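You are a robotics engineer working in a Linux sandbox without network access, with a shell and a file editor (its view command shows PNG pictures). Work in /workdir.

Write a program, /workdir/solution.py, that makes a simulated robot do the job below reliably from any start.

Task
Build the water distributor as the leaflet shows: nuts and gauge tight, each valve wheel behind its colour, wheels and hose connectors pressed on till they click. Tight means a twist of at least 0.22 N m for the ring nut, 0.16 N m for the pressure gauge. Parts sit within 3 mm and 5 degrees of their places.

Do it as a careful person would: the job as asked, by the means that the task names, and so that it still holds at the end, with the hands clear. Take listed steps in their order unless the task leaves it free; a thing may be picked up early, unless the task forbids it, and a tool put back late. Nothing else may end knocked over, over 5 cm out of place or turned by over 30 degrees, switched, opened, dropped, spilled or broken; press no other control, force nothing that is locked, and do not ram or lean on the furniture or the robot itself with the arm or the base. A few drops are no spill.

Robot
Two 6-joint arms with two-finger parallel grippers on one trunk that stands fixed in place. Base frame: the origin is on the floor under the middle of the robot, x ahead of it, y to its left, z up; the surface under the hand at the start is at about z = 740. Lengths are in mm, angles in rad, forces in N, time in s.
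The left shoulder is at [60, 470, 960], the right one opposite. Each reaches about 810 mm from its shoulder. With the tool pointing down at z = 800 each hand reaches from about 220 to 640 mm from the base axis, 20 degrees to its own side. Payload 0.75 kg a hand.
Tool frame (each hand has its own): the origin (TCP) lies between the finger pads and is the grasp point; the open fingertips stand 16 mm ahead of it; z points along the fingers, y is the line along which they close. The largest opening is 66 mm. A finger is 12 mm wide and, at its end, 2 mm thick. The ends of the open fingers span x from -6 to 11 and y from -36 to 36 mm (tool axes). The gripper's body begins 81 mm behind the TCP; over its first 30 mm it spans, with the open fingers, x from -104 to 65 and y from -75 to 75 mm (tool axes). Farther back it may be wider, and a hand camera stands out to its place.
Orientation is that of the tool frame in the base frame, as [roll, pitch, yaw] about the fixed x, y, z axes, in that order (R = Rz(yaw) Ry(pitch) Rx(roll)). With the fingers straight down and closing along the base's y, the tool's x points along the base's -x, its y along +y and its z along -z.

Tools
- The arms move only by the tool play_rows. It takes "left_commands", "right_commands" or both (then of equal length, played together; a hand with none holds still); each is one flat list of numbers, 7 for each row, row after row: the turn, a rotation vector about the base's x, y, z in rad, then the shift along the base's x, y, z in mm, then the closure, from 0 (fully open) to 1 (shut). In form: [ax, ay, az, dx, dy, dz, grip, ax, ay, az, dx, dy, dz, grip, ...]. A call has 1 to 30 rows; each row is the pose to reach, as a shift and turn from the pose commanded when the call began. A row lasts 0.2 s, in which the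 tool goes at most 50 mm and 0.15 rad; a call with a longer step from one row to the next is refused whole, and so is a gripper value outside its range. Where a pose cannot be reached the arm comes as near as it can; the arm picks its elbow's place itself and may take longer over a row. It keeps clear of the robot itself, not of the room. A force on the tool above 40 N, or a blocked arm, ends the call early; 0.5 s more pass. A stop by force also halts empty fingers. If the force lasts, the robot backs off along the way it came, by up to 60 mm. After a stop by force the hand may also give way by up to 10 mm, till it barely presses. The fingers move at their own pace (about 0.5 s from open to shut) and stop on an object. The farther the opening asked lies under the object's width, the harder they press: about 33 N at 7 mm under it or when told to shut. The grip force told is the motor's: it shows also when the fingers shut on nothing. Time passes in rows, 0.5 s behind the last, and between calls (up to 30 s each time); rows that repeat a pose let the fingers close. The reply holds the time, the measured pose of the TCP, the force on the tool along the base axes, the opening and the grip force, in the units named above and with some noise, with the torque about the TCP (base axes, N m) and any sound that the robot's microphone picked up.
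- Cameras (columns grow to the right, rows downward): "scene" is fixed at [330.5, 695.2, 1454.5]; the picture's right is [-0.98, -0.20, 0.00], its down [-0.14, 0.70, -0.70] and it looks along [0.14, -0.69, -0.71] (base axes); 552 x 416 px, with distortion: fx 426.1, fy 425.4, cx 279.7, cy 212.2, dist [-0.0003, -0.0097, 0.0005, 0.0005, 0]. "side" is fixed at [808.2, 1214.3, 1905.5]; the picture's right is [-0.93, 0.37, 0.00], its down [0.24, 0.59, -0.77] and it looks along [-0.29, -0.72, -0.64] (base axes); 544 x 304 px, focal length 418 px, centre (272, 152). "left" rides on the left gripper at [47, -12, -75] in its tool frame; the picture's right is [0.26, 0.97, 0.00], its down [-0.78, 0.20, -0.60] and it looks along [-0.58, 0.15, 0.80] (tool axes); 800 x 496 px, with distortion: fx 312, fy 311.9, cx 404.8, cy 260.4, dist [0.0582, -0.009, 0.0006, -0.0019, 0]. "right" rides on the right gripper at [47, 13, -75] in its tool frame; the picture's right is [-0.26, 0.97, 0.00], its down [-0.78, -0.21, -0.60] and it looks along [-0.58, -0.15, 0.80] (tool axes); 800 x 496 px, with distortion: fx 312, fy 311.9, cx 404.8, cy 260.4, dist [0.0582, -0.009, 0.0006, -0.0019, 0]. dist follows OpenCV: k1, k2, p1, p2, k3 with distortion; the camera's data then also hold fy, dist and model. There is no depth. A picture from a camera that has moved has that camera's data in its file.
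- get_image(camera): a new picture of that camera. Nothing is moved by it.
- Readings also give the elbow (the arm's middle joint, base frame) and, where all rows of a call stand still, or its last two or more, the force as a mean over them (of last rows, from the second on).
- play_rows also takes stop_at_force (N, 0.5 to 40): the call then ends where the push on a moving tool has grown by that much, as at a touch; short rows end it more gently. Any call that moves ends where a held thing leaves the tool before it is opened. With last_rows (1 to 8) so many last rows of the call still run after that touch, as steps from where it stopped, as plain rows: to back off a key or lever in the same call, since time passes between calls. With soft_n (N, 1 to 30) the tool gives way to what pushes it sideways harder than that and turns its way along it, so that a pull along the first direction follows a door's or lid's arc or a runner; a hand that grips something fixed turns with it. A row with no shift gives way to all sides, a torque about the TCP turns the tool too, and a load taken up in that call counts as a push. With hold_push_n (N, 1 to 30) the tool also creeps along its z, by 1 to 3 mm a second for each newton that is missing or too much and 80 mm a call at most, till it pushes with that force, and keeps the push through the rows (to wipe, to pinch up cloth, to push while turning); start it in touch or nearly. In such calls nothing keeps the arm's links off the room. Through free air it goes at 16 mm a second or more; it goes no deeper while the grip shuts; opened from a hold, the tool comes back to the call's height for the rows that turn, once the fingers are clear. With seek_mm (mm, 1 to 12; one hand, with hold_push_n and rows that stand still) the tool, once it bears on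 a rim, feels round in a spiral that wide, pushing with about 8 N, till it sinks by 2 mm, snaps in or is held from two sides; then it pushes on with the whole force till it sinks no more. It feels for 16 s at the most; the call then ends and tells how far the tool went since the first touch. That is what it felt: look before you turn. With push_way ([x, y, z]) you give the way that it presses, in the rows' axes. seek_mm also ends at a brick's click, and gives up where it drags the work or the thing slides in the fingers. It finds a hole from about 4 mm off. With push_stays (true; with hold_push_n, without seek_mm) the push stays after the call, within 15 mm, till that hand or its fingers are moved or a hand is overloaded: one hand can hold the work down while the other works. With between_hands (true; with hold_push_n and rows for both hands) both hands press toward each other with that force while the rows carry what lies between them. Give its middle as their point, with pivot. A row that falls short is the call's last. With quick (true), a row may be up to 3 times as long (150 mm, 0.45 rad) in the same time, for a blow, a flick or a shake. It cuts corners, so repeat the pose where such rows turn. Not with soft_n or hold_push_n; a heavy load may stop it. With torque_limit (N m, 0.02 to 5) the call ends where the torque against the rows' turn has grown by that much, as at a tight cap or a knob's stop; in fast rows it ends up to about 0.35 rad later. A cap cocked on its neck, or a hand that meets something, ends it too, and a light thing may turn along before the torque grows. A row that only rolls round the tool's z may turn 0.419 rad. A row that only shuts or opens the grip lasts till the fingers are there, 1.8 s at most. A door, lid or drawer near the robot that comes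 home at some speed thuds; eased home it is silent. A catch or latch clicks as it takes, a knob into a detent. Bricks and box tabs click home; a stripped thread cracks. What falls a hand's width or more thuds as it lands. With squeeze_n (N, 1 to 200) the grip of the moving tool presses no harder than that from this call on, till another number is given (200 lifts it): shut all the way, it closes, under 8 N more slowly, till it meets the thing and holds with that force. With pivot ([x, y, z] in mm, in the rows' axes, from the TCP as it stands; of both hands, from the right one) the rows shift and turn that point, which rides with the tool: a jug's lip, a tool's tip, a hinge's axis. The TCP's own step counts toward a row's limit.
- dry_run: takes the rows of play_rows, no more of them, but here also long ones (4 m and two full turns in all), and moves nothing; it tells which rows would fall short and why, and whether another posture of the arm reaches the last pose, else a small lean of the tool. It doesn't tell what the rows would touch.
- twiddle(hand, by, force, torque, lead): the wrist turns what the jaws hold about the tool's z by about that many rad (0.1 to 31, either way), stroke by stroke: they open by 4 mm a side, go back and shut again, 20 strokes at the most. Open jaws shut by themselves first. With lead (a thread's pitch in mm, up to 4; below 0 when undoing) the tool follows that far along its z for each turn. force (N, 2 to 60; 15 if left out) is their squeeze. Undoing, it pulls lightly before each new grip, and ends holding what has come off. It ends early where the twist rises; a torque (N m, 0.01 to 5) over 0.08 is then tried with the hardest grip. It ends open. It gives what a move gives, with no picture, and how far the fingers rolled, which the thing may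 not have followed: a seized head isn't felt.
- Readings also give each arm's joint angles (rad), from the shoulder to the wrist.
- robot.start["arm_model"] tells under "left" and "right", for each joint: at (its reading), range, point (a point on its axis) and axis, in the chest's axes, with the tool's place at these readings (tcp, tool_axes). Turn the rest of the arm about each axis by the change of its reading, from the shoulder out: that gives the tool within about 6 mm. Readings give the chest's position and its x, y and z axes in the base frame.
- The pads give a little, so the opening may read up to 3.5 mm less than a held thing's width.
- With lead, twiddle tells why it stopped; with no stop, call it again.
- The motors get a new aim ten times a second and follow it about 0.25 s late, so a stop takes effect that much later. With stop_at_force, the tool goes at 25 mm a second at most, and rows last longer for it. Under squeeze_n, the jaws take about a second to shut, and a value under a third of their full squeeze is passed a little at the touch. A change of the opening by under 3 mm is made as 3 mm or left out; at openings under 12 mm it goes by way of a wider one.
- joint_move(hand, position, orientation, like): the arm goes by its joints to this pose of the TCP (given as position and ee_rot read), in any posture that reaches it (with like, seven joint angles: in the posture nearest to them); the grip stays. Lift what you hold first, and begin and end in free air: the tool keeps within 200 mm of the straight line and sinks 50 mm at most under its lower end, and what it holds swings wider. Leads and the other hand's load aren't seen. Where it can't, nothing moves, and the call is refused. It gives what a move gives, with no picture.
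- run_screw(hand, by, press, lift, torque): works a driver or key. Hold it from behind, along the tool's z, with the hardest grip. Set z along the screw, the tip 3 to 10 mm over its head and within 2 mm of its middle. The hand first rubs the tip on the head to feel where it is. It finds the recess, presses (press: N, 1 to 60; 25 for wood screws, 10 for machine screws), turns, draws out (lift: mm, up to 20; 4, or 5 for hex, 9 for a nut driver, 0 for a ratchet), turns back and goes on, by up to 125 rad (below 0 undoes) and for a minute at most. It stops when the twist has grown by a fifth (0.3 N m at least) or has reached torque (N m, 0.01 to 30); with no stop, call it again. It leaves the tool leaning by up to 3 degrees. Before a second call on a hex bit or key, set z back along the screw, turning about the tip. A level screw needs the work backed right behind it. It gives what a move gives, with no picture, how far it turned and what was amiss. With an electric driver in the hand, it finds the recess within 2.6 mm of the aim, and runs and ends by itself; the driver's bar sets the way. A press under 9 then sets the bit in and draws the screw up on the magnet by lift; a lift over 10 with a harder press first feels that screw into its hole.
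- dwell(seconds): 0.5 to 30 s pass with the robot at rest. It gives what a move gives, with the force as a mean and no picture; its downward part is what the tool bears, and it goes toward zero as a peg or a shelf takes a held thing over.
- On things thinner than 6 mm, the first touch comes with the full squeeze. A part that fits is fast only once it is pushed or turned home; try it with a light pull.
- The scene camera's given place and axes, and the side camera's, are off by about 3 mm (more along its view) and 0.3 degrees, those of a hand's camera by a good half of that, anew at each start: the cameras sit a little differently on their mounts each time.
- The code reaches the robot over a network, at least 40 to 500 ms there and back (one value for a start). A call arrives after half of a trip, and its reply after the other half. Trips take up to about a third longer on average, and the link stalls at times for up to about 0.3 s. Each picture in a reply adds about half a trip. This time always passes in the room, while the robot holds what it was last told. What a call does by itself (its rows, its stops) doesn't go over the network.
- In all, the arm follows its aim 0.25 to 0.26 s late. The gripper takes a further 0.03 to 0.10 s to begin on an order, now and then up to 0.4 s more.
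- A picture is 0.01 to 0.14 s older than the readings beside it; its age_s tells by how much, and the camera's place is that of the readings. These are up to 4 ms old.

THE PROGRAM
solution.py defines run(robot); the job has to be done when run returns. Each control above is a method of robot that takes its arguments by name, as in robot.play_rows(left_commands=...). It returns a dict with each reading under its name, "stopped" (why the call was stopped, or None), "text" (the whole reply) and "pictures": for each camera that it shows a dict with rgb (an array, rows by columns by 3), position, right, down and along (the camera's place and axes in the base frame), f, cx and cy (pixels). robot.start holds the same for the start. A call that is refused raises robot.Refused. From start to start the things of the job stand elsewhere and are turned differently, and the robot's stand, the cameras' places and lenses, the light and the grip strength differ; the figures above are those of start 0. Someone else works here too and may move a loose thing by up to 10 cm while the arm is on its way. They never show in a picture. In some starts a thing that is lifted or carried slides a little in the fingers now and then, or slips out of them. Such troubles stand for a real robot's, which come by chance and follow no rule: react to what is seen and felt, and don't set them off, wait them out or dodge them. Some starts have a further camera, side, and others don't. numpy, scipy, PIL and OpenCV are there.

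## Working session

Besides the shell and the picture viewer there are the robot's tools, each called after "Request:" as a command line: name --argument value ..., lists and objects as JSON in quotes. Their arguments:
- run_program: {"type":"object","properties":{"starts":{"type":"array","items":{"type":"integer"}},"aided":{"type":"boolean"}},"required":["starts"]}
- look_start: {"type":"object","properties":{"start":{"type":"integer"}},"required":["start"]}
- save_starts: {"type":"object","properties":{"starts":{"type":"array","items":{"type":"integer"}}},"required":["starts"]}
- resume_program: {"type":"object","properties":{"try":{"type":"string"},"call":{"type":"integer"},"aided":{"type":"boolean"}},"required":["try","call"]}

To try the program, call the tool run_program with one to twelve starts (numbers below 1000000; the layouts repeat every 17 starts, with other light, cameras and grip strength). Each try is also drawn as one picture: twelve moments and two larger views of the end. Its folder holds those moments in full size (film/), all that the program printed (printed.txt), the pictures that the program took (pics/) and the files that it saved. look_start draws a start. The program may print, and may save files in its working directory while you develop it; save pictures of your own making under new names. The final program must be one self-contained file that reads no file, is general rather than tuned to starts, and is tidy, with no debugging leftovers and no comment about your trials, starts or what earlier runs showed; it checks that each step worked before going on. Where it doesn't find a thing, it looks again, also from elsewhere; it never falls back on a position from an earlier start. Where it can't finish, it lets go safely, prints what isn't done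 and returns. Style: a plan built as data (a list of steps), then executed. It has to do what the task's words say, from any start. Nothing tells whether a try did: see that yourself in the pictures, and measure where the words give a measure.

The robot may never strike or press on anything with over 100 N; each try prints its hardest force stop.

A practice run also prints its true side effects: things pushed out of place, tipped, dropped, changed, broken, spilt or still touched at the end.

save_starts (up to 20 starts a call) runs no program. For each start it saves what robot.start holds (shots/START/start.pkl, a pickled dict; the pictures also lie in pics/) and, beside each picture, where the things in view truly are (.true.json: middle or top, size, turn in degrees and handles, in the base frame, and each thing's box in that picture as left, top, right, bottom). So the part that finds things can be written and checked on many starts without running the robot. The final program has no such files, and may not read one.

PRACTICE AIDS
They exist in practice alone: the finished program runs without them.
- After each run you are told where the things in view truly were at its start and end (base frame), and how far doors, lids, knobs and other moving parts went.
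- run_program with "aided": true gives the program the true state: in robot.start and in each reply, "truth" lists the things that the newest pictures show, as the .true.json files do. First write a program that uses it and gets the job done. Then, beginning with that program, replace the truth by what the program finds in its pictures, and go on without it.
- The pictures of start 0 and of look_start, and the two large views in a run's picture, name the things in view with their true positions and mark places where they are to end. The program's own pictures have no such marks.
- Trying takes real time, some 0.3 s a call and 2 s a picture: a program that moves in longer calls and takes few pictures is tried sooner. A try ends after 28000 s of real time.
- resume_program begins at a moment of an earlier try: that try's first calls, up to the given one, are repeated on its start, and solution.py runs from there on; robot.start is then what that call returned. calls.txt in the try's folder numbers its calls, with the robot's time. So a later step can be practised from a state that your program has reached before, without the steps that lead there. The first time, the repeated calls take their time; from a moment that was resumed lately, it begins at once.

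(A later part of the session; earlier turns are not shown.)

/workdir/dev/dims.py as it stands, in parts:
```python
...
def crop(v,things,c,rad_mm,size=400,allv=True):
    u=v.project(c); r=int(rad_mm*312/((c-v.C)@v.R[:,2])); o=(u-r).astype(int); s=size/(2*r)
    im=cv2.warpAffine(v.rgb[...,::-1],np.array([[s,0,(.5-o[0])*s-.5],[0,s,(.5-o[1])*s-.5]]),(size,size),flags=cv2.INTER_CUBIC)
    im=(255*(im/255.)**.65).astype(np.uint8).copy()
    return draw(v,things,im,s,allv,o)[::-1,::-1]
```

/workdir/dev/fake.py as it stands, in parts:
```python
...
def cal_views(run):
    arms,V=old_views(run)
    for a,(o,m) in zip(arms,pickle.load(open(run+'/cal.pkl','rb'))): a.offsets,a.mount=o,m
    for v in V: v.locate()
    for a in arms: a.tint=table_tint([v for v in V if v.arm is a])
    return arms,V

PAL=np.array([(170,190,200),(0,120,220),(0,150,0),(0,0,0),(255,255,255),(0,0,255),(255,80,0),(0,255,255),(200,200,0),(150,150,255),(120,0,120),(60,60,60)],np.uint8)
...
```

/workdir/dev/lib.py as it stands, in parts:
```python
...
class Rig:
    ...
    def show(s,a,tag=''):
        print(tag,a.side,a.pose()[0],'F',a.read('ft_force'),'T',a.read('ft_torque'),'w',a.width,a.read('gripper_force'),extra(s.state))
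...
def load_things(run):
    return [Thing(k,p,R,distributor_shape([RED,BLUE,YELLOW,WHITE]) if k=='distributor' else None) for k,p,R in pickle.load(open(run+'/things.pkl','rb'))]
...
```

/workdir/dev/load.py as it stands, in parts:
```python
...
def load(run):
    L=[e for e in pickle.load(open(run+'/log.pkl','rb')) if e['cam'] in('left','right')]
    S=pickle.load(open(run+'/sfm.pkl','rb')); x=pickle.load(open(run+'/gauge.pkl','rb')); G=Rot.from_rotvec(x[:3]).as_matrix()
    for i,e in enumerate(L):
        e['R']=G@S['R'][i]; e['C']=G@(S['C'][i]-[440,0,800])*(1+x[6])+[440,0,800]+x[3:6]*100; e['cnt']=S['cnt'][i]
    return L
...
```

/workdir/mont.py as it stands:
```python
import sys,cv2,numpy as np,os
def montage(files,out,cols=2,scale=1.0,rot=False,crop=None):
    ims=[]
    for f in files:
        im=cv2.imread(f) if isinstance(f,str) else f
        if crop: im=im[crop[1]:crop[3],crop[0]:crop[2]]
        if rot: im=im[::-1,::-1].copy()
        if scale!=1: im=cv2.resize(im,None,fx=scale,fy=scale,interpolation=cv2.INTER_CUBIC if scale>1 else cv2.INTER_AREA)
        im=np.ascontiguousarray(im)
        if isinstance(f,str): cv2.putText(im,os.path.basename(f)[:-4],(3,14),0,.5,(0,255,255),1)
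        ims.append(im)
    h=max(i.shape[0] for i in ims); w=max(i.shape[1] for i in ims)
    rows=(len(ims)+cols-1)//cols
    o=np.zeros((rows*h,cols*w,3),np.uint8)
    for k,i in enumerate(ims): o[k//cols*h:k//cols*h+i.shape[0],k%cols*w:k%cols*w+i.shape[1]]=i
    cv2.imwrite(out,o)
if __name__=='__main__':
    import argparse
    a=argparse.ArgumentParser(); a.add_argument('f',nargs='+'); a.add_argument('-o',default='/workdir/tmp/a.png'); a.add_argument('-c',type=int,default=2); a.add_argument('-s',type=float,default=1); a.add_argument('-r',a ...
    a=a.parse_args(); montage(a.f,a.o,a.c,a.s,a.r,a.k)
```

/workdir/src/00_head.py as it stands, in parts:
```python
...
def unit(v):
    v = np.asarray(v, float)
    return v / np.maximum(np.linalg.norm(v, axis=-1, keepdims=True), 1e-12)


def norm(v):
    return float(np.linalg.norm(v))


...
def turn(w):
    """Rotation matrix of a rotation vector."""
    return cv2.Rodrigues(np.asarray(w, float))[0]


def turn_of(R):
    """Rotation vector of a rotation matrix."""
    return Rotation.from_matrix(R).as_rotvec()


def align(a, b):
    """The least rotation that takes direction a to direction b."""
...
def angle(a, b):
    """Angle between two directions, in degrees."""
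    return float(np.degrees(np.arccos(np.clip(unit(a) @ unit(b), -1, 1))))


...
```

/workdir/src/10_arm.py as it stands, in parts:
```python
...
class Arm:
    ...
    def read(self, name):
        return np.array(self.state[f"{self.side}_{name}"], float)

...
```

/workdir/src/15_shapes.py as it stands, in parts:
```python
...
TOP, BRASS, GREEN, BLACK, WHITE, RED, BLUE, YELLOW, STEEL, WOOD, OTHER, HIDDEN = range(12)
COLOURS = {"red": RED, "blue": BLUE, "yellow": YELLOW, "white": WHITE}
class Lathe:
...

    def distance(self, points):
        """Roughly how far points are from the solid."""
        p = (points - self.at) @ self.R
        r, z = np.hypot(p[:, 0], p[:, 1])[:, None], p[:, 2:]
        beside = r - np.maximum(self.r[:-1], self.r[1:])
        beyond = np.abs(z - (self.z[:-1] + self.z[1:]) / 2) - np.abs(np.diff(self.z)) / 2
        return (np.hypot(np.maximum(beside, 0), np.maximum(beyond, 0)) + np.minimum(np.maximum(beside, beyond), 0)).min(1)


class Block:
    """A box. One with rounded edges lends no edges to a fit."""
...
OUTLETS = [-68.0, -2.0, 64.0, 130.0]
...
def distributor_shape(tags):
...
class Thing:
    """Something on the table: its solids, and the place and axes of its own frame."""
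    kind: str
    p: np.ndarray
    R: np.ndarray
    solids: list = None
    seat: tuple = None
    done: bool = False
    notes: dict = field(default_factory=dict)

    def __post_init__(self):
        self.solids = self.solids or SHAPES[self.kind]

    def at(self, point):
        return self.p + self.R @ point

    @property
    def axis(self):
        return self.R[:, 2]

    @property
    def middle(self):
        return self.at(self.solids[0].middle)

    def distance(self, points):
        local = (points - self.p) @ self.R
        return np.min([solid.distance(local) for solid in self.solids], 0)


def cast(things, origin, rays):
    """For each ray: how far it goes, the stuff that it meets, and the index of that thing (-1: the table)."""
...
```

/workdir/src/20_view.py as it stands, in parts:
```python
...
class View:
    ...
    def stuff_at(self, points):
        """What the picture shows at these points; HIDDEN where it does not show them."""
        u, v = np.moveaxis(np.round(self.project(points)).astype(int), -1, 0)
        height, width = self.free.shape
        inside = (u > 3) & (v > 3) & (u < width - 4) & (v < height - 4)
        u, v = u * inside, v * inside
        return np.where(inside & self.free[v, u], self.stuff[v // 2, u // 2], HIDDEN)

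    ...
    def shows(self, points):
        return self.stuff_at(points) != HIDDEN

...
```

```bash
cd /workdir && cat > src/35_find.py <<'E'
# ---------------------------------------------------------------- finding things

MISTAKEN = {TOP: [OTHER], BRASS: [WOOD, OTHER], GREEN: [BLACK], BLACK: [STEEL], WHITE: [TOP, STEEL], RED: [OTHER],
            YELLOW: [BRASS, WOOD], STEEL: [BLACK, WHITE], WOOD: [BRASS, TOP, OTHER, BLACK]}
ODDS = np.log([[0.8 if seen == real else 0.12 if seen in MISTAKEN.get(real, []) else 0.015 for seen in range(12)] for real in range(12)])
PLAUSIBLE = ODDS > -3
TILTS = {"insert": (0, 104), "nut": (0, 180, 90), "gauge": (0, 180, 90, 50), "connector": (0, 94, 180),
         **{f"{name} wheel": (0, 180, 90) for name in COLOURS}}
STEP = 4.0
GRID = np.stack(np.broadcast_arrays(*np.mgrid[150:900:STEP, -680:680:STEP], TABLE), -1)


def best_views(views, point, others, count):
    """The views that show a place best: near, unhidden and from different sides."""
    around = point + 12 * np.array([[0, 0, 0], X, -X, Y, -Y])
    rated = []
    for view in views:
        clear, far = view.shows(around), np.linalg.norm(around - view.C, axis=1)
        if clear.sum() >= 3 and far[0] < 620:
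            clear &= cast(others, view.C, unit(around - view.C))[0] > far - 20
            rated += [[clear.mean() ** 2 / far[0], view, unit(point - view.C)]] * int(clear.sum() >= 3)
    chosen = []
    while rated and len(chosen) < count:
        _, view, sight = rated.pop(int(np.argmax([r[0] for r in rated])))
        chosen.append(view)
        for r in rated:
            r[0] *= min(1.0, 0.3 + angle(sight, r[2]) / 50)
    return chosen


class Patch:
    """What some views show around a place, and what they would show with only the other things there."""

    def __init__(self, views, point, radius, others):
        disc = np.mgrid[-1:1:27j, -1:1:27j].reshape(2, -1).T
        disc = radius * disc[np.hypot(*disc.T) <= 1]
        self.sights = []
        for view in views:
            points = point + disc @ align(Z, view.C - point)[:, :2].T
            seen = view.stuff_at(points)
            rays, seen = unit(points - view.C)[seen != HIDDEN], seen[seen != HIDDEN]
            far, stuff, _ = cast(others, view.C, rays)
            self.sights.append((view.C, rays, seen, far, np.where(stuff == HIDDEN, ODDS[WHITE, seen], ODDS[stuff, seen])))

    def weigh(self, thing):
        """How much better the views are explained with the thing, and on what share of it they agree with it."""
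        gain, agree = 0.0, [np.zeros(1)]
        for origin, rays, seen, behind, odds in self.sights:
            far, stuff, index = cast([thing], origin, rays)
            met = (index == 0) & (far < behind)
            gain += (ODDS[stuff, seen] - odds)[met].sum()
            agree.append(PLAUSIBLE[stuff, seen][met])
        return gain / max(len(self.sights), 1), float(np.concatenate(agree).mean())


def share_map(views, height, judge):
    """For each place at a height over the table: the share of the views that say yes, of those that can tell."""
    points = (GRID + height * Z).reshape(-1, 3)
    yes, count = np.zeros(len(points)), np.zeros(len(points))
    for view in views:
        near = np.flatnonzero(np.linalg.norm(points - view.C, axis=1) < 600)
        seen = view.stuff_at(points[near])
        near, seen = near[seen != HIDDEN], seen[seen != HIDDEN]
        says, can = judge(view, points[near], seen)
        yes[near] += says & can
        count[near] += can
    return (yes / np.maximum(count, 1.5)).reshape(GRID.shape[:2]), count.reshape(GRID.shape[:2])


def odd_map(views, known):
    """Where the views show something that is neither the table nor a known thing."""
    def judge(view, points, seen):
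        far, stuff, _ = cast(known, view.C, unit(points - view.C))
        return ~PLAUSIBLE[stuff, seen], (stuff != HIDDEN) & (far > np.linalg.norm(points - view.C, axis=1))
    return share_map(views, 12, judge)


def find_bar(views, height, stuffs, length):
    """Middle and axes of the long patch of some stuffs whose length is nearest to this one."""
    share = share_map(views, height, lambda view, points, seen: (np.isin(seen, stuffs), True))[0]
    labels, count = ndimage.label(ndimage.binary_opening(ndimage.gaussian_filter(share, 1) > 0.55, np.ones((4, 4))))
    bars = [(np.inf, None, None)]
    for points in (GRID[labels == i + 1] for i in range(count)):
        along = np.linalg.svd(points - points.mean(0), full_matrices=False)[2][0]
        low, high = np.percentile((points - points.mean(0)) @ along, [0, 100])
        bars.append((abs(np.log((high - low) / length)), points.mean(0) + along * (low + high) / 2, np.stack([along, np.cross(Z, along), Z], 1)))
    miss, middle, R = min(bars, key=lambda bar: bar[0])
    return (middle, R) if miss < 0.5 else None


def find_distributor(views, known):
    """The distributor, with the colours of its tags; None if it is not seen."""
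    bar, tries = find_bar(views, 33, [GREEN, BRASS], 335), []
    for R in [bar[1], bar[1] * [-1, -1, 1]] if bar else []:
        thing = Thing("distributor", bar[0] - R @ [-9, 34, 0], R, distributor_shape([WHITE] * 4))
        near = list({view: 0 for u in (-130, 0, 130) for view in best_views(views, thing.at([u, 0, 45]), known, 3)})
        tries.append((fit(thing, near, known, [15, 8, 3, 0.4, 0.4, 3], R, (14, 8, 4, 2.5)), thing))
    score, thing = max(tries, key=lambda t: t[0], default=(0, None))
    if score < 0.5:
        return None
    tags = np.array([[thing.at([u + du, -49 + dv, 8]) for du in (-14, 0, 14) for dv in (-4, 4)] for u in OUTLETS])
    seen = np.concatenate([view.stuff_at(tags) for view in views], 1)
    order = max(itertools.permutations(COLOURS), key=lambda names: sum((row == COLOURS[n]).sum() for row, n in zip(seen, names)))
    thing.solids, thing.notes["tags"] = distributor_shape([COLOURS[name] for name in order]), order
    return thing


def find_rack(views, known):
    bar = find_bar(views, 14, [WOOD], 170)
    if bar:
        thing = Thing("rack", *bar)
        fit(thing, best_views(views, thing.at(22 * Z), known, 5), known, [10, 6, 0.5, 0.01, 0.01, 4], thing.R, (10, 5, 2.5))
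        return thing


def find_leaflet(points):
    """The leaning board that carries most of the points seen; None if there is none."""
    points = points[(points[:, 2] > TABLE + 25) & (points[:, 0] > 450)]
    if len(points) < 30:
        return None
    a, b, c = points[np.random.default_rng(0).integers(len(points), size=(3, 300))]
    normals = unit(np.cross(b - a, c - a))
    on = (np.abs(dot(points - a[:, None], normals[:, None])) < 4) & (np.abs(np.abs(normals[:, 2:]) - 0.5) < 0.3)
    points = points[on[on.sum(1).argmax()]]
    if len(points) < 30:
        return None
    middle = points.mean(0)
    normal = np.linalg.svd(points - middle, full_matrices=False)[2][2]
    normal = normal * np.sign(normal[2])
    across = unit(np.cross(Z, normal))
    R = np.stack([across, np.cross(normal, across), normal], 1)
    low, high = np.percentile((points - middle) @ R, [0.5, 99.5], axis=0)
    foot = (TABLE - middle[2]) / R[2, 1]
    return Thing("leaflet", middle, R, [Block((low[0] - 25, high[0] + 25), (foot, high[1] + 30), (-10, 2), HIDDEN, False)])


def resting(kind, point, tilt=0, heading=0):
    """A part that rests with its middle over a point, its top tilted toward a heading."""
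    part = Thing(kind, np.zeros(3), turn(rad(heading) * Z) @ turn(rad(tilt) * Y))
    part.p = point - np.r_[part.middle[:2], part.lowest]
    return part


def refit(part, views, others, shift=5.0, rise=0.4):
    """Fit a part that rests on something. Returns the share of its edges that the views show."""
    lying = abs(part.axis[2]) < 0.9
    frame = turn(np.arctan2(part.axis[1], part.axis[0]) * Z)
    return fit(part, views, others, [shift, shift, rise + 0.6 * lying, 0.01, 0.01 + 2.5 * lying, 0.01 + 14 * lying], frame, (8, 4, 2.5))


def identify(views, point, others, rise):
    """The part that best explains what the views show over a point; None if none does."""
    views = best_views(views, point + 14 * Z, others, 4)
    patch = Patch(views, point + 18 * Z, 42, others)
    kinds = sorted(TILTS, key=lambda kind: -patch.weigh(resting(kind, point))[0])[:2]
    guesses = [max(((patch.weigh(part)[0], part) for part in
                    (resting(kind, point, tilt, heading) for heading in range(0, 360, 30 if tilt % 180 else 360))), key=lambda g: g[0])
               for kind in kinds for tilt in TILTS[kind]]
    guesses.sort(key=lambda g: -g[0])
    found = []
    for gain, part in guesses[:4]:
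        if gain > max(0.65 * guesses[0][0], 15):
            edges = refit(part, views, others, rise=rise)
            gain, agree = patch.weigh(part)
            part.notes.update(edges=edges, gain=gain, agree=agree, n=len(views))
            found.append((gain * (0.5 + edges) * (1.1 if part.axis[2] > 0.9 else 1), part))
    part = max(found, key=lambda f: f[0], default=(0, None))[1]
    if part and part.notes["edges"] > 0.45 and part.notes["agree"] > 0.7 and len(views) >= 2:
        return part
    print('   no', point, part and (part.kind, part.notes))


def find_parts(views, known, rise=0.4):
    """All parts that the views show besides the known things, and the map of places seen to be free."""
    odd, count = odd_map(views, known)
    sharp = ndimage.gaussian_filter(odd, 1.6)
    peak = sharp - ndimage.gaussian_filter(odd, 9)
    seeds = np.argwhere((peak == ndimage.maximum_filter(peak, 7)) & (peak > 0.2) & (sharp > 0.3) & (count >= 2))
    parts = []
    for seed in sorted(map(tuple, seeds), key=lambda seed: -peak[seed])[:45]:
        point = GRID[seed]
        if all(thing.distance(point[None] + 12 * Z)[0] > 6 for thing in known + parts):
            for _ in range(3):
                weight = np.maximum(odd - 0.6 * sharp[seed], 0) * (np.linalg.norm(GRID - point, axis=2) < 24)
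                point = np.average(GRID.reshape(-1, 3), 0, weight.ravel() + 1e-12)
            floor = point + 99 * Z - cast(known[:1], point + 99 * Z, -Z[None])[0] * Z
            parts += filter(None, [identify(views, floor if floor[2] < TABLE + 9 else point, known + parts, rise)])
    return parts, (sharp < 0.4) & (count >= 2)
E
python3 - <<'E'
import re
s=open('/workdir/src/15_shapes.py').read()
s=s.replace('''    def distance(self, points):
        local =''','''    @property
    def lowest(self):
        """Height of a turned part's lowest point."""
        return self.p[2] + (self.solids[0].z * self.axis[2] - self.solids[0].r * np.hypot(*self.axis[:2])).min()

    def distance(self, points):
        local =''')
open('/workdir/src/15_shapes.py','w').write(s)
E
cat > dev/t2.py <<'E'
import sys; sys.path.insert(0,'/workdir/dev')
from fake import *
ims=[]
for run in sys.argv[1:]:
    arms,V=cal_views(run); t=time.time(); L=find_leaflet(pickle.load(open(run+'/pts.pkl','rb'))); T=load_things(run); TT=pickle.load(open(run+'/truth.pkl','rb'))
    D=find_distributor(V,[L]); t1=time.time(); K=find_rack(V,[D,L]); t2=time.time()
    print(run,D.p-T[0].p,np.degrees(turn_of(D.R@T[0].R.T)),D.notes['tags'],K and (K.p,K.R[:,0]))
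    P,free=find_parts(V,[D,L,K],3); print('  times %.1f %.1f %.1f'%(t1-t,t2-t1,time.time()-t2),len(P),len(TT)-1)
    for p in sorted(P,key=lambda p:p.kind):
        t=min(TT,key=lambda t:norm(t['centre'][:2]-p.middle[:2])); d=norm(t['centre'][:2]-p.middle[:2]); n=p.notes
        bad=d>9 or p.kind.split()[0] not in t['name'] or abs(t['tilt']-angle(p.axis,Z))>5
        if bad or n['edges']<.75 or n['agree']<.85: print('  ',p.kind,p.middle,'tilt %.0f low %.1f'%(angle(p.axis,Z),p.lowest),'e %.2f g %.0f a %.2f n %d'%(n['edges'],n['gain'],n['agree'],n['n']),(t['name'],round(d),t['tilt']) if bad else '')
    o=odd_map(V,[D,L,K])[0]; im=cv2.cvtColor((o*255).astype(np.uint8),cv2.COLOR_GRAY2BGR); im[free,1]+=60; im=cv2.resize(im,None,fx=2,fy=2,interpolation=0)
    for p in P: cv2.circle(im,(int((p.middle[1]+680)/2+1),int((p.middle[0]-150)/2+1)),11,(0,0,255))
    ims.append(im[::-1,::-1])
montage(ims[:4],'/workdir/tmp/a.png',2)
E
python3 dev/t2.py runs/029_start4 runs/030_start{0,2,3}
```

```text
runs/029_start4 [57.91 19.36 -4.58] [  0.91   0.92 179.44] ('white', 'red', 'blue', 'yellow') (array([424.69, 238.98, 740.81]), array([-0.01,  1.  ,  0.  ]))
   no [685.53 134.7  745.8 ] ('white wheel', {'edges': 0.76, 'gain': np.float64(48.39259623325468), 'agree': 0.5622317596566524, 'n': 4})
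   no [682.78 262.16 744.42] ('white wheel', {'edges': 0.42857142857142855, 'gain': np.float64(98.84615790395262), 'agree': 0.9318181818181818, 'n': 4})
   no [564.5  -70.11 740.  ] ('nut', {'edges': 0.4411764705882353, 'gain': np.float64(160.15517066060647), 'agree': 0.7579250720461095, 'n': 4})
   no [ 159.1  -380.16  740.  ] ('connector', {'edges': 0.3238095238095238, 'gain': np.float64(311.884158014646), 'agree': 0.8764044943820225, 'n': 2})
   no [ 160.89 -427.82  740.  ] ('connector', {'edges': 0.2558139534883721, 'gain': np.float64(290.7250994842597), 'agree': 0.8951965065502183, 'n': 2})
   no [ 153.31 -295.35  740.  ] ('nut', {'edges': 0.3137254901960784, 'gain': np.float64(141.16793419308297), 'agree': 0.7573529411764706, 'n': 2})
   no [239.7   35.65 740.  ] ('connector', {'edges': 0.1864406779661017, 'gain': np.float64(364.14367889183285), 'agree': 0.9849624060150376, 'n': 2})
   no [560.82 105.2  740.  ] ('connector', {'edges': 0.3453815261044177, 'gain': np.float64(187.41703239122273), 'agree': 0.5377176015473888, 'n': 4})
   no [157.2   96.29 740.  ] ('nut', {'edges': 0.32098765432098764, 'gain': np.float64(229.1327264751624), 'agree': 0.83399209486166, 'n': 3})
   no [577.75 159.39 740.  ] ('nut', {'edges': 0.5904255319148937, 'gain': np.float64(113.78780739910783), 'agree': 0.4453551912568306, 'n': 4})
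   no [574.49  88.68 740.  ] ('connector', {'edges': 0.42, 'gain': np.float64(274.9198620799051), 'agree': 0.6597353497164461, 'n': 4})
   no [562.32 153.19 740.  ] ('connector', {'edges': 0.581081081081081, 'gain': np.float64(194.92419947588056), 'agree': 0.4930139720558882, 'n': 4})
   no [564.27  18.4  740.  ] ('connector', {'edges': 0.4870689655172414, 'gain': np.float64(228.03141869020055), 'agree': 0.5091240875912408, 'n': 4})
   no [576.54  19.67 740.  ] ('connector', {'edges': 0.48058252427184467, 'gain': np.float64(261.96893283360464), 'agree': 0.6507633587786259, 'n': 4})
   no [619.37 -82.07 740.  ] ('nut', {'edges': 0.41975308641975306, 'gain': np.float64(38.08654930325248), 'agree': 0.5981308411214953, 'n': 4})
   no [167.41   5.3  740.  ] ('connector', {'edges': 0.2782608695652174, 'gain': np.float64(202.1213685915442), 'agree': 0.8313609467455622, 'n': 3})
   no [ 159.14 -107.5   740.  ] ('nut', {'edges': 0.2289156626506024, 'gain': np.float64(249.89100284534493), 'agree': 0.9017094017094017, 'n': 3})
   no [158.23 -85.1  740.  ] ('connector', {'edges': 0.24347826086956523, 'gain': np.float64(242.0122207838297), 'agree': 0.875, 'n': 4})
   no [159.4  334.01 740.  ] None
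   no [430.48 146.45 740.  ] None
  times 1.2 0.2 4.5 21 15
   blue wheel [492.02 370.27 750.19] tilt 0 low 741.4 e 0.90 g 269 a 0.85 n 4 
   connector [ 436.91 -221.99  764.53] tilt 0 low 742.0 e 0.88 g 332 a 0.83 n 4 
   connector [480.07 -56.15 765.79] tilt 0 low 743.3 e 0.91 g 347 a 0.84 n 4 
   connector [ 633.9  -217.39  766.36] tilt 0 low 743.9 e 0.97 g 419 a 0.87 n 4 ('ring nut', 166, 0)
   connector [ 631.49 -145.01  759.2 ] tilt 94 low 743.3 e 0.80 g 466 a 0.93 n 4 ('ring nut', 146, 0)
   connector [157.21 403.69 758.21] tilt 94 low 742.3 e 0.55 g 240 a 0.84 n 2 ('valve insert', 243, 0)
   gauge [563.17 229.42 749.  ] tilt 0 low 734.0 e 0.70 g 308 a 0.84 n 4 ('yellow valve wheel', 123, 0)
   insert [372.66  -4.81 761.6 ] tilt 0 low 740.6 e 0.94 g 103 a 0.78 n 4 
   insert [638.53 339.83 763.61] tilt 0 low 742.6 e 0.97 g 125 a 0.84 n 4 
   nut [ 490.44 -137.74  749.96] tilt 0 low 742.5 e 0.92 g 260 a 0.83 n 4 
   nut [152.23 168.98 760.6 ] tilt 90 low 742.8 e 0.54 g 157 a 0.94 n 2 ('ring nut', 278, 0)
   white wheel [683.81 206.8  762.16] tilt 89 low 745.4 e 0.66 g 83 a 0.80 n 4 ('valve insert', 117, 0)
runs/030_start0 [-0.15 -0.02 -0.13] [-0.08 -0.04  0.04] ('red', 'blue', 'yellow', 'white') (array([329.61,  92.06, 740.41]), array([-0.,  1.,  0.]))
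   no [ 155.41 -400.94  740.  ] ('connector', {'edges': 0.32222222222222224, 'gain': np.float64(305.82815494640045), 'agree': 0.8709677419354839, 'n': 2})
   no [ 156.21 -433.29  740.  ] ('connector', {'edges': 0.4024390243902439, 'gain': np.float64(271.33504795188924), 'agree': 0.8409090909090909, 'n': 2})
   no [160.06 396.71 740.  ] ('connector', {'edges': 0.43564356435643564, 'gain': np.float64(334.7580149731242), 'agree': 0.8722627737226277, 'n': 2})
   no [ 894.73 -166.    740.  ] ('gauge', {'edges': 0.35772357723577236, 'gain': np.float64(32.41035281791973), 'agree': 0.42896935933147634, 'n': 3})
   no [156.35 -88.84 740.  ] ('nut', {'edges': 0.38271604938271603, 'gain': np.float64(259.1696464073316), 'agree': 0.8823529411764706, 'n': 3})
   no [256.91  66.8  740.  ] None
   no [160.09 300.29 740.  ] ('connector', {'edges': 0.35714285714285715, 'gain': np.float64(378.82788267046186), 'agree': 0.9642857142857143, 'n': 1})
   no [218.28  -4.38 740.  ] ('nut', {'edges': 0.3, 'gain': np.float64(139.54429654338804), 'agree': 0.7062146892655368, 'n': 2})
   no [177.44  -2.82 740.  ] ('connector', {'edges': 0.30434782608695654, 'gain': np.float64(392.09046620321226), 'agree': 0.9838056680161943, 'n': 2})
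   no [158.28  87.33 740.  ] ('connector', {'edges': 0.2824858757062147, 'gain': np.float64(270.12163380498066), 'agree': 0.8492569002123143, 'n': 4})
   no [329.24  -2.41 740.  ] None
   no [ 898.   -330.78  740.  ] None
   no [163.26 152.47 740.  ] ('connector', {'edges': 0.21739130434782608, 'gain': np.float64(369.41618716297876), 'agree': 0.991869918699187, 'n': 2})
   no [ 154.3  -324.21  740.  ] ('connector', {'edges': 0.3055555555555556, 'gain': np.float64(106.10572719559545), 'agree': 0.8055555555555556, 'n': 2})
   no [ 153.66 -292.    740.  ] ('connector', {'edges': 0.1956521739130435, 'gain': np.float64(183.15592086316883), 'agree': 0.8355555555555556, 'n': 2})
   no [218.14 202.56 740.  ] None
   no [ 208.16 -153.83  740.  ] ('nut', {'edges': 0.3902439024390244, 'gain': np.float64(33.19837999271699), 'agree': 0.5882352941176471, 'n': 4})
   no [ 220.74 -349.75  740.  ] None
   no [ 222.91 -262.17  740.  ] None
  times 1.2 0.2 3.2 18 15
   connector [ 536.41 -307.56  755.  ] tilt 93 low 739.1 e 0.94 g 440 a 0.88 n 4 ('hose connector', 159, 0)
   connector [ 578.11 -213.79  762.89] tilt 0 low 740.4 e 0.94 g 458 a 0.92 n 4 ('water distributor', 200, 0)
   connector [ 153.05 -498.76  754.09] tilt 94 low 738.2 e 0.51 g 190 a 0.74 n 2 ('hose connector', 263, 95)
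   connector [163.85 464.15 756.5 ] tilt 94 low 740.6 e 0.54 g 280 a 0.84 n 2 ('valve insert', 171, 0)
   insert [269.89 -18.02 761.16] tilt 0 low 740.2 e 0.96 g 83 a 0.83 n 4 
   white wheel [462.29 161.5  748.3 ] tilt 91 low 731.5 e 0.89 g 137 a 0.99 n 4 ('white valve wheel', 5, 0)
runs/030_start2 [-0.14  0.01  0.04] [ 0.01  0.14 -0.04] ('red', 'blue', 'yellow', 'white') (array([373.53, 237.29, 740.35]), array([-0.01,  1.  ,  0.  ]))
   no [157.69 390.67 740.  ] ('connector', {'edges': 0.3333333333333333, 'gain': np.float64(347.14350344480624), 'agree': 0.8794326241134752, 'n': 2})
   no [152.62 483.47 740.  ] ('nut', {'edges': 0.3333333333333333, 'gain': np.float64(205.83263938897437), 'agree': 0.8503401360544217, 'n': 2})
   no [155.82 444.84 740.  ] ('connector', {'edges': 0.37894736842105264, 'gain': np.float64(324.94472414358006), 'agree': 0.8754863813229572, 'n': 2})
   no [ 156.43 -456.35  740.  ] ('connector', {'edges': 0.2, 'gain': np.float64(277.71874192524945), 'agree': 0.9791666666666666, 'n': 2})
   no [ 155.86 -355.64  740.  ] ('connector', {'edges': 0.18446601941747573, 'gain': np.float64(315.51333278907447), 'agree': 0.8687258687258688, 'n': 2})
   no [ 155.38 -164.75  740.  ] ('nut', {'edges': 0.3194444444444444, 'gain': np.float64(197.50255581943065), 'agree': 0.9065934065934066, 'n': 3})
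   no [157.28  88.34 740.  ] ('connector', {'edges': 0.2111111111111111, 'gain': np.float64(259.20456571116154), 'agree': 0.8221757322175732, 'n': 4})
   no [ 152.11 -241.07  740.  ] ('gauge', {'edges': 0.28313253012048195, 'gain': np.float64(210.95855856901358), 'agree': 0.7506172839506173, 'n': 4})
   no [170.87   2.86 740.  ] ('nut', {'edges': 0.3707865168539326, 'gain': np.float64(90.52220304207982), 'agree': 0.6086956521739131, 'n': 4})
   no [154.68 167.89 740.  ] ('nut', {'edges': 0.22535211267605634, 'gain': np.float64(138.8876949903726), 'agree': 0.7491289198606271, 'n': 4})
   no [ 152.18 -259.77  740.  ] ('gauge', {'edges': 0.2958579881656805, 'gain': np.float64(215.97484086641919), 'agree': 0.7677261613691931, 'n': 4})
   no [ 152.27 -300.94  740.  ] ('gauge', {'edges': 0.3805970149253731, 'gain': np.float64(159.30883911285773), 'agree': 0.7382352941176471, 'n': 4})
   no [157.52 -56.45 740.  ] ('nut', {'edges': 0.19696969696969696, 'gain': np.float64(285.9650431605944), 'agree': 0.9761904761904762, 'n': 2})
   no [372.71 144.29 740.  ] None
   no [247.52 -38.08 740.  ] ('nut', {'edges': 0.22448979591836735, 'gain': np.float64(77.7351192483367), 'agree': 0.5683060109289617, 'n': 4})
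   no [247.11  23.46 740.  ] ('nut', {'edges': 0.3305785123966942, 'gain': np.float64(38.18877774794666), 'agree': 0.4906832298136646, 'n': 4})
   no [154.96 303.15 740.  ] ('connector', {'edges': 0.28125, 'gain': np.float64(139.91881757422843), 'agree': 0.7917981072555205, 'n': 3})
   no [252.02 212.9  740.  ] ('nut', {'edges': 0.20398009950248755, 'gain': np.float64(83.50779205788007), 'agree': 0.6217008797653959, 'n': 4})
   no [153.35 269.81 740.  ] ('connector', {'edges': 0.3023255813953488, 'gain': np.float64(125.97046530511606), 'agree': 0.7799352750809061, 'n': 3})
   no [359.22 566.37 740.  ] ('white wheel', {'edges': 0.11538461538461539, 'gain': np.float64(100.98102775834221), 'agree': 0.9940119760479041, 'n': 2})
   no [154.39 315.89 740.  ] ('connector', {'edges': 0.3050847457627119, 'gain': np.float64(104.88368486796158), 'agree': 0.7789115646258503, 'n': 3})
   no [ 236.93 -168.36  740.  ] ('nut', {'edges': 0.14285714285714285, 'gain': np.float64(189.880812893513), 'agree': 0.8104575163398693, 'n': 4})
  times 1.2 0.2 4.2 17 15
   connector [ 535.27 -234.97  765.71] tilt 0 low 743.2 e 0.94 g 384 a 0.85 n 4 ('hose connector', 102, 95)
   connector [ 437.69 -227.33  757.88] tilt 92 low 742.0 e 0.86 g 409 a 0.83 n 4 
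   connector [ 542.84 -119.76  758.24] tilt 94 low 742.3 e 0.85 g 447 a 0.88 n 4 ('hose connector', 90, 0)
runs/030_start3 [-0.01 -0.02  0.16] [ 0.02 -0.19  0.02] ('red', 'blue', 'yellow', 'white') (array([329.61, 177.83, 739.66]), array([-0.,  1.,  0.]))
   no [216.47 413.86 740.  ] ('gauge', {'edges': 0.44537815126050423, 'gain': np.float64(196.35941685485182), 'agree': 0.9222972972972973, 'n': 2})
   no [329.23 270.31 740.  ] None
   no [324.47 549.74 740.  ] ('gauge', {'edges': 0.36607142857142855, 'gain': np.float64(382.8807880995458), 'agree': 0.7544483985765125, 'n': 2})
   no [217.42  39.75 740.  ] ('gauge', {'edges': 0.373134328358209, 'gain': np.float64(314.78648604747053), 'agree': 0.5705128205128205, 'n': 2})
   no [214.49 200.23 740.  ] ('gauge', {'edges': 0.3559322033898305, 'gain': np.float64(296.0690726867801), 'agree': 0.7875, 'n': 4})
   no [ 162.11 -361.73  740.  ] ('connector', {'edges': 0.22448979591836735, 'gain': np.float64(317.04580966037247), 'agree': 0.875968992248062, 'n': 2})
   no [ 164.87 -413.47  740.  ] ('connector', {'edges': 0.27906976744186046, 'gain': np.float64(299.13402642937604), 'agree': 0.9122807017543859, 'n': 2})
   no [154.12 275.88 740.  ] ('connector', {'edges': 0.35294117647058826, 'gain': np.float64(308.326448171592), 'agree': 0.92578125, 'n': 2})
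   no [ 160.89 -117.27  740.  ] ('connector', {'edges': 0.36538461538461536, 'gain': np.float64(223.32313145088716), 'agree': 0.7737226277372263, 'n': 2})
   no [ 166.03 -293.79  740.  ] ('connector', {'edges': 0.3953488372093023, 'gain': np.float64(318.88872107533444), 'agree': 0.9813084112149533, 'n': 1})
   no [ 151.82 -202.76  740.  ] ('nut', {'edges': 0.2608695652173913, 'gain': np.float64(195.4354316805752), 'agree': 0.911504424778761, 'n': 2})
   no [ 209.54 -370.11  740.  ] ('nut', {'edges': 0.2804878048780488, 'gain': np.float64(267.6886168160101), 'agree': 0.8579545454545454, 'n': 2})
   no [ 221.71 -331.38  740.  ] ('nut', {'edges': 0.4649122807017544, 'gain': np.float64(28.04657627050183), 'agree': 0.39869281045751637, 'n': 4})
   no [ 178.34 -235.72  740.  ] ('connector', {'edges': 0.14, 'gain': np.float64(253.69674705608372), 'agree': 0.6722689075630253, 'n': 1})
   no [219.77 -22.51 740.  ] ('white wheel', {'edges': 0.4235294117647059, 'gain': np.float64(85.30268359807178), 'agree': 0.7469512195121951, 'n': 4})
   no [ 216.74 -229.68  740.  ] ('gauge', {'edges': 0.39732142857142855, 'gain': np.float64(122.19673434422414), 'agree': 0.5316205533596838, 'n': 4})
   no [ 228.11 -293.98  740.  ] ('white wheel', {'edges': 0.2818181818181818, 'gain': np.float64(16.97307116206469), 'agree': 0.5884615384615385, 'n': 4})
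   no [219.34 -13.52 740.  ] ('nut', {'edges': 0.408, 'gain': np.float64(86.14282645066709), 'agree': 0.5640243902439024, 'n': 4})
   no [205.  145.6 740. ] ('connector', {'edges': 0.2413793103448276, 'gain': np.float64(274.59095143200443), 'agree': 0.7099391480730223, 'n': 4})
  times 1.2 0.2 3.9 22 15
   connector [ 534.07 -305.23  760.88] tilt 0 low 738.4 e 0.93 g 384 a 0.88 n 4 ('hose connector', 117, 0)
   connector [ 423.35 -187.3   761.65] tilt 0 low 739.2 e 0.85 g 340 a 0.89 n 4 ('hose connector', 10, 0)
   connector [ 479.25 -173.4   754.37] tilt 93 low 738.5 e 0.84 g 419 a 0.86 n 4 ('hose connector', 56, 0)
   connector [162.76 409.48 759.37] tilt 94 low 743.4 e 0.53 g 289 a 0.86 n 2 ('pressure gauge', 161, 0)
   insert [ 565.43 -107.58  759.64] tilt 0 low 738.6 e 0.95 g 137 a 0.91 n 4 ('valve insert', 9, 0)
   nut [157.59 328.74 755.48] tilt 90 low 737.7 e 0.47 g 205 a 0.79 n 2 ('pressure gauge', 150, 0)
   white wheel [261.4  559.45 747.89] tilt 0 low 739.1 e 0.54 g 211 a 0.99 n 2 ('valve insert', 167, 0)
   white wheel [220.22 377.67 748.79] tilt 0 low 740.0 e 0.56 g 169 a 0.99 n 2 ('pressure gauge', 95, 0)
   white wheel [220.59 337.25 748.76] tilt 0 low 740.0 e 0.51 g 177 a 0.99 n 2 ('pressure gauge', 86, 0)
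```

View /workdir/tmp/a.png

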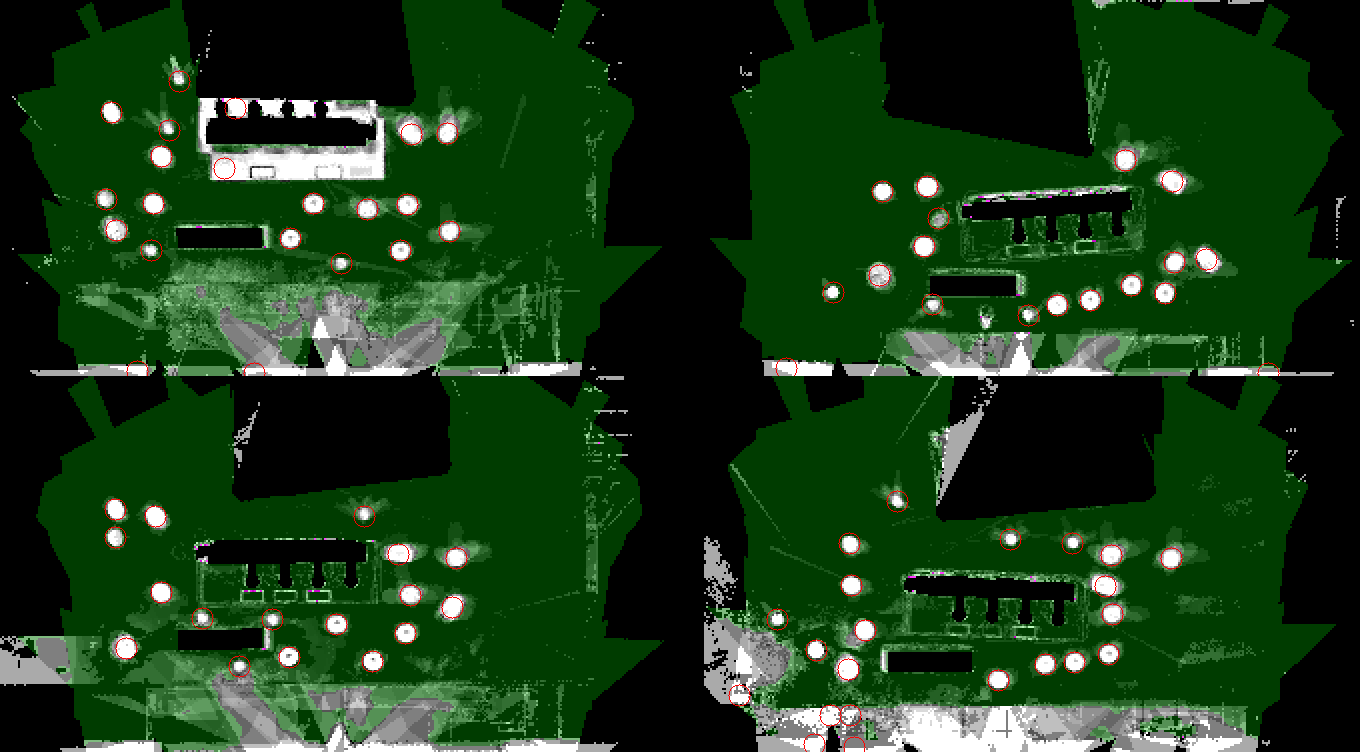

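```bash
cd /workdir && cat > dev/t1.py <<'E'
import sys; sys.path.insert(0,'/workdir/dev')
from fake import *
from dims import draw,crop
ims=[]
run='runs/030_start0'; arms,V=cal_views(run); T=load_things(run)
print([t for t in pickle.load(open(run+'/truth.pkl','rb')) if t['tilt']>5])
pt=np.array([257,67,740.]); vs=best_views(V,pt+14*Z,T,4); pa=Patch(vs,pt+18*Z,42,T); print([round(pa.weigh(resting(k,pt))[0]) for k in TILTS]); print([round(pa.weigh(resting('insert',pt,104,h))[0]) for h in range(0,360,30)])
th=resting('insert',pt,104,180); print(refit(th,vs,T,rise=2),th.lowest,angle(th.axis,Z),pa.weigh(th))
for v in vs: ims.append(crop(v,[th],pt+14*Z,40,300))
for v in vs: 
    r=v.rgb; v.rgb=cv2.resize(PAL[v.stuff],None,fx=2,fy=2,interpolation=0)[...,::-1]; ims.append(crop(v,[th],pt+14*Z,40,300)); v.rgb=r
K=find_rack(V,T[:1]); 
for v in best_views(V,K.p,T[:1],4): ims.append(crop(v,[K],K.p,110,300))
montage(ims,'/workdir/tmp/a.png',4)
E
python3 dev/t1.py
```

```text
[{'name': 'valve insert', 'centre': [261.0, 66.0, 750.0], 'size': [24.0, 24.0, 42.0], 'yaw': 99.0, 'tilt': 104, 'foot_top_z': [730.0, 771.0]}, {'name': 'hose connector', 'centre': [383.0, -371.0, 756.0], 'size': [32.0, 32.0, 45.0], 'yaw': 41.0, 'tilt': 95, 'foot_top_z': [738.0, 774.0]}]
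[-23, -222, -297, -337, -196, -208, -145, -105]
[-29, -27, -38, -65, -48, -26, -15, -19, -46, -43, -39, -44]
0.9726027397260274 739.3961190792662 104.82293712098645 (np.float64(27.451591725349598), 0.819672131147541)
```

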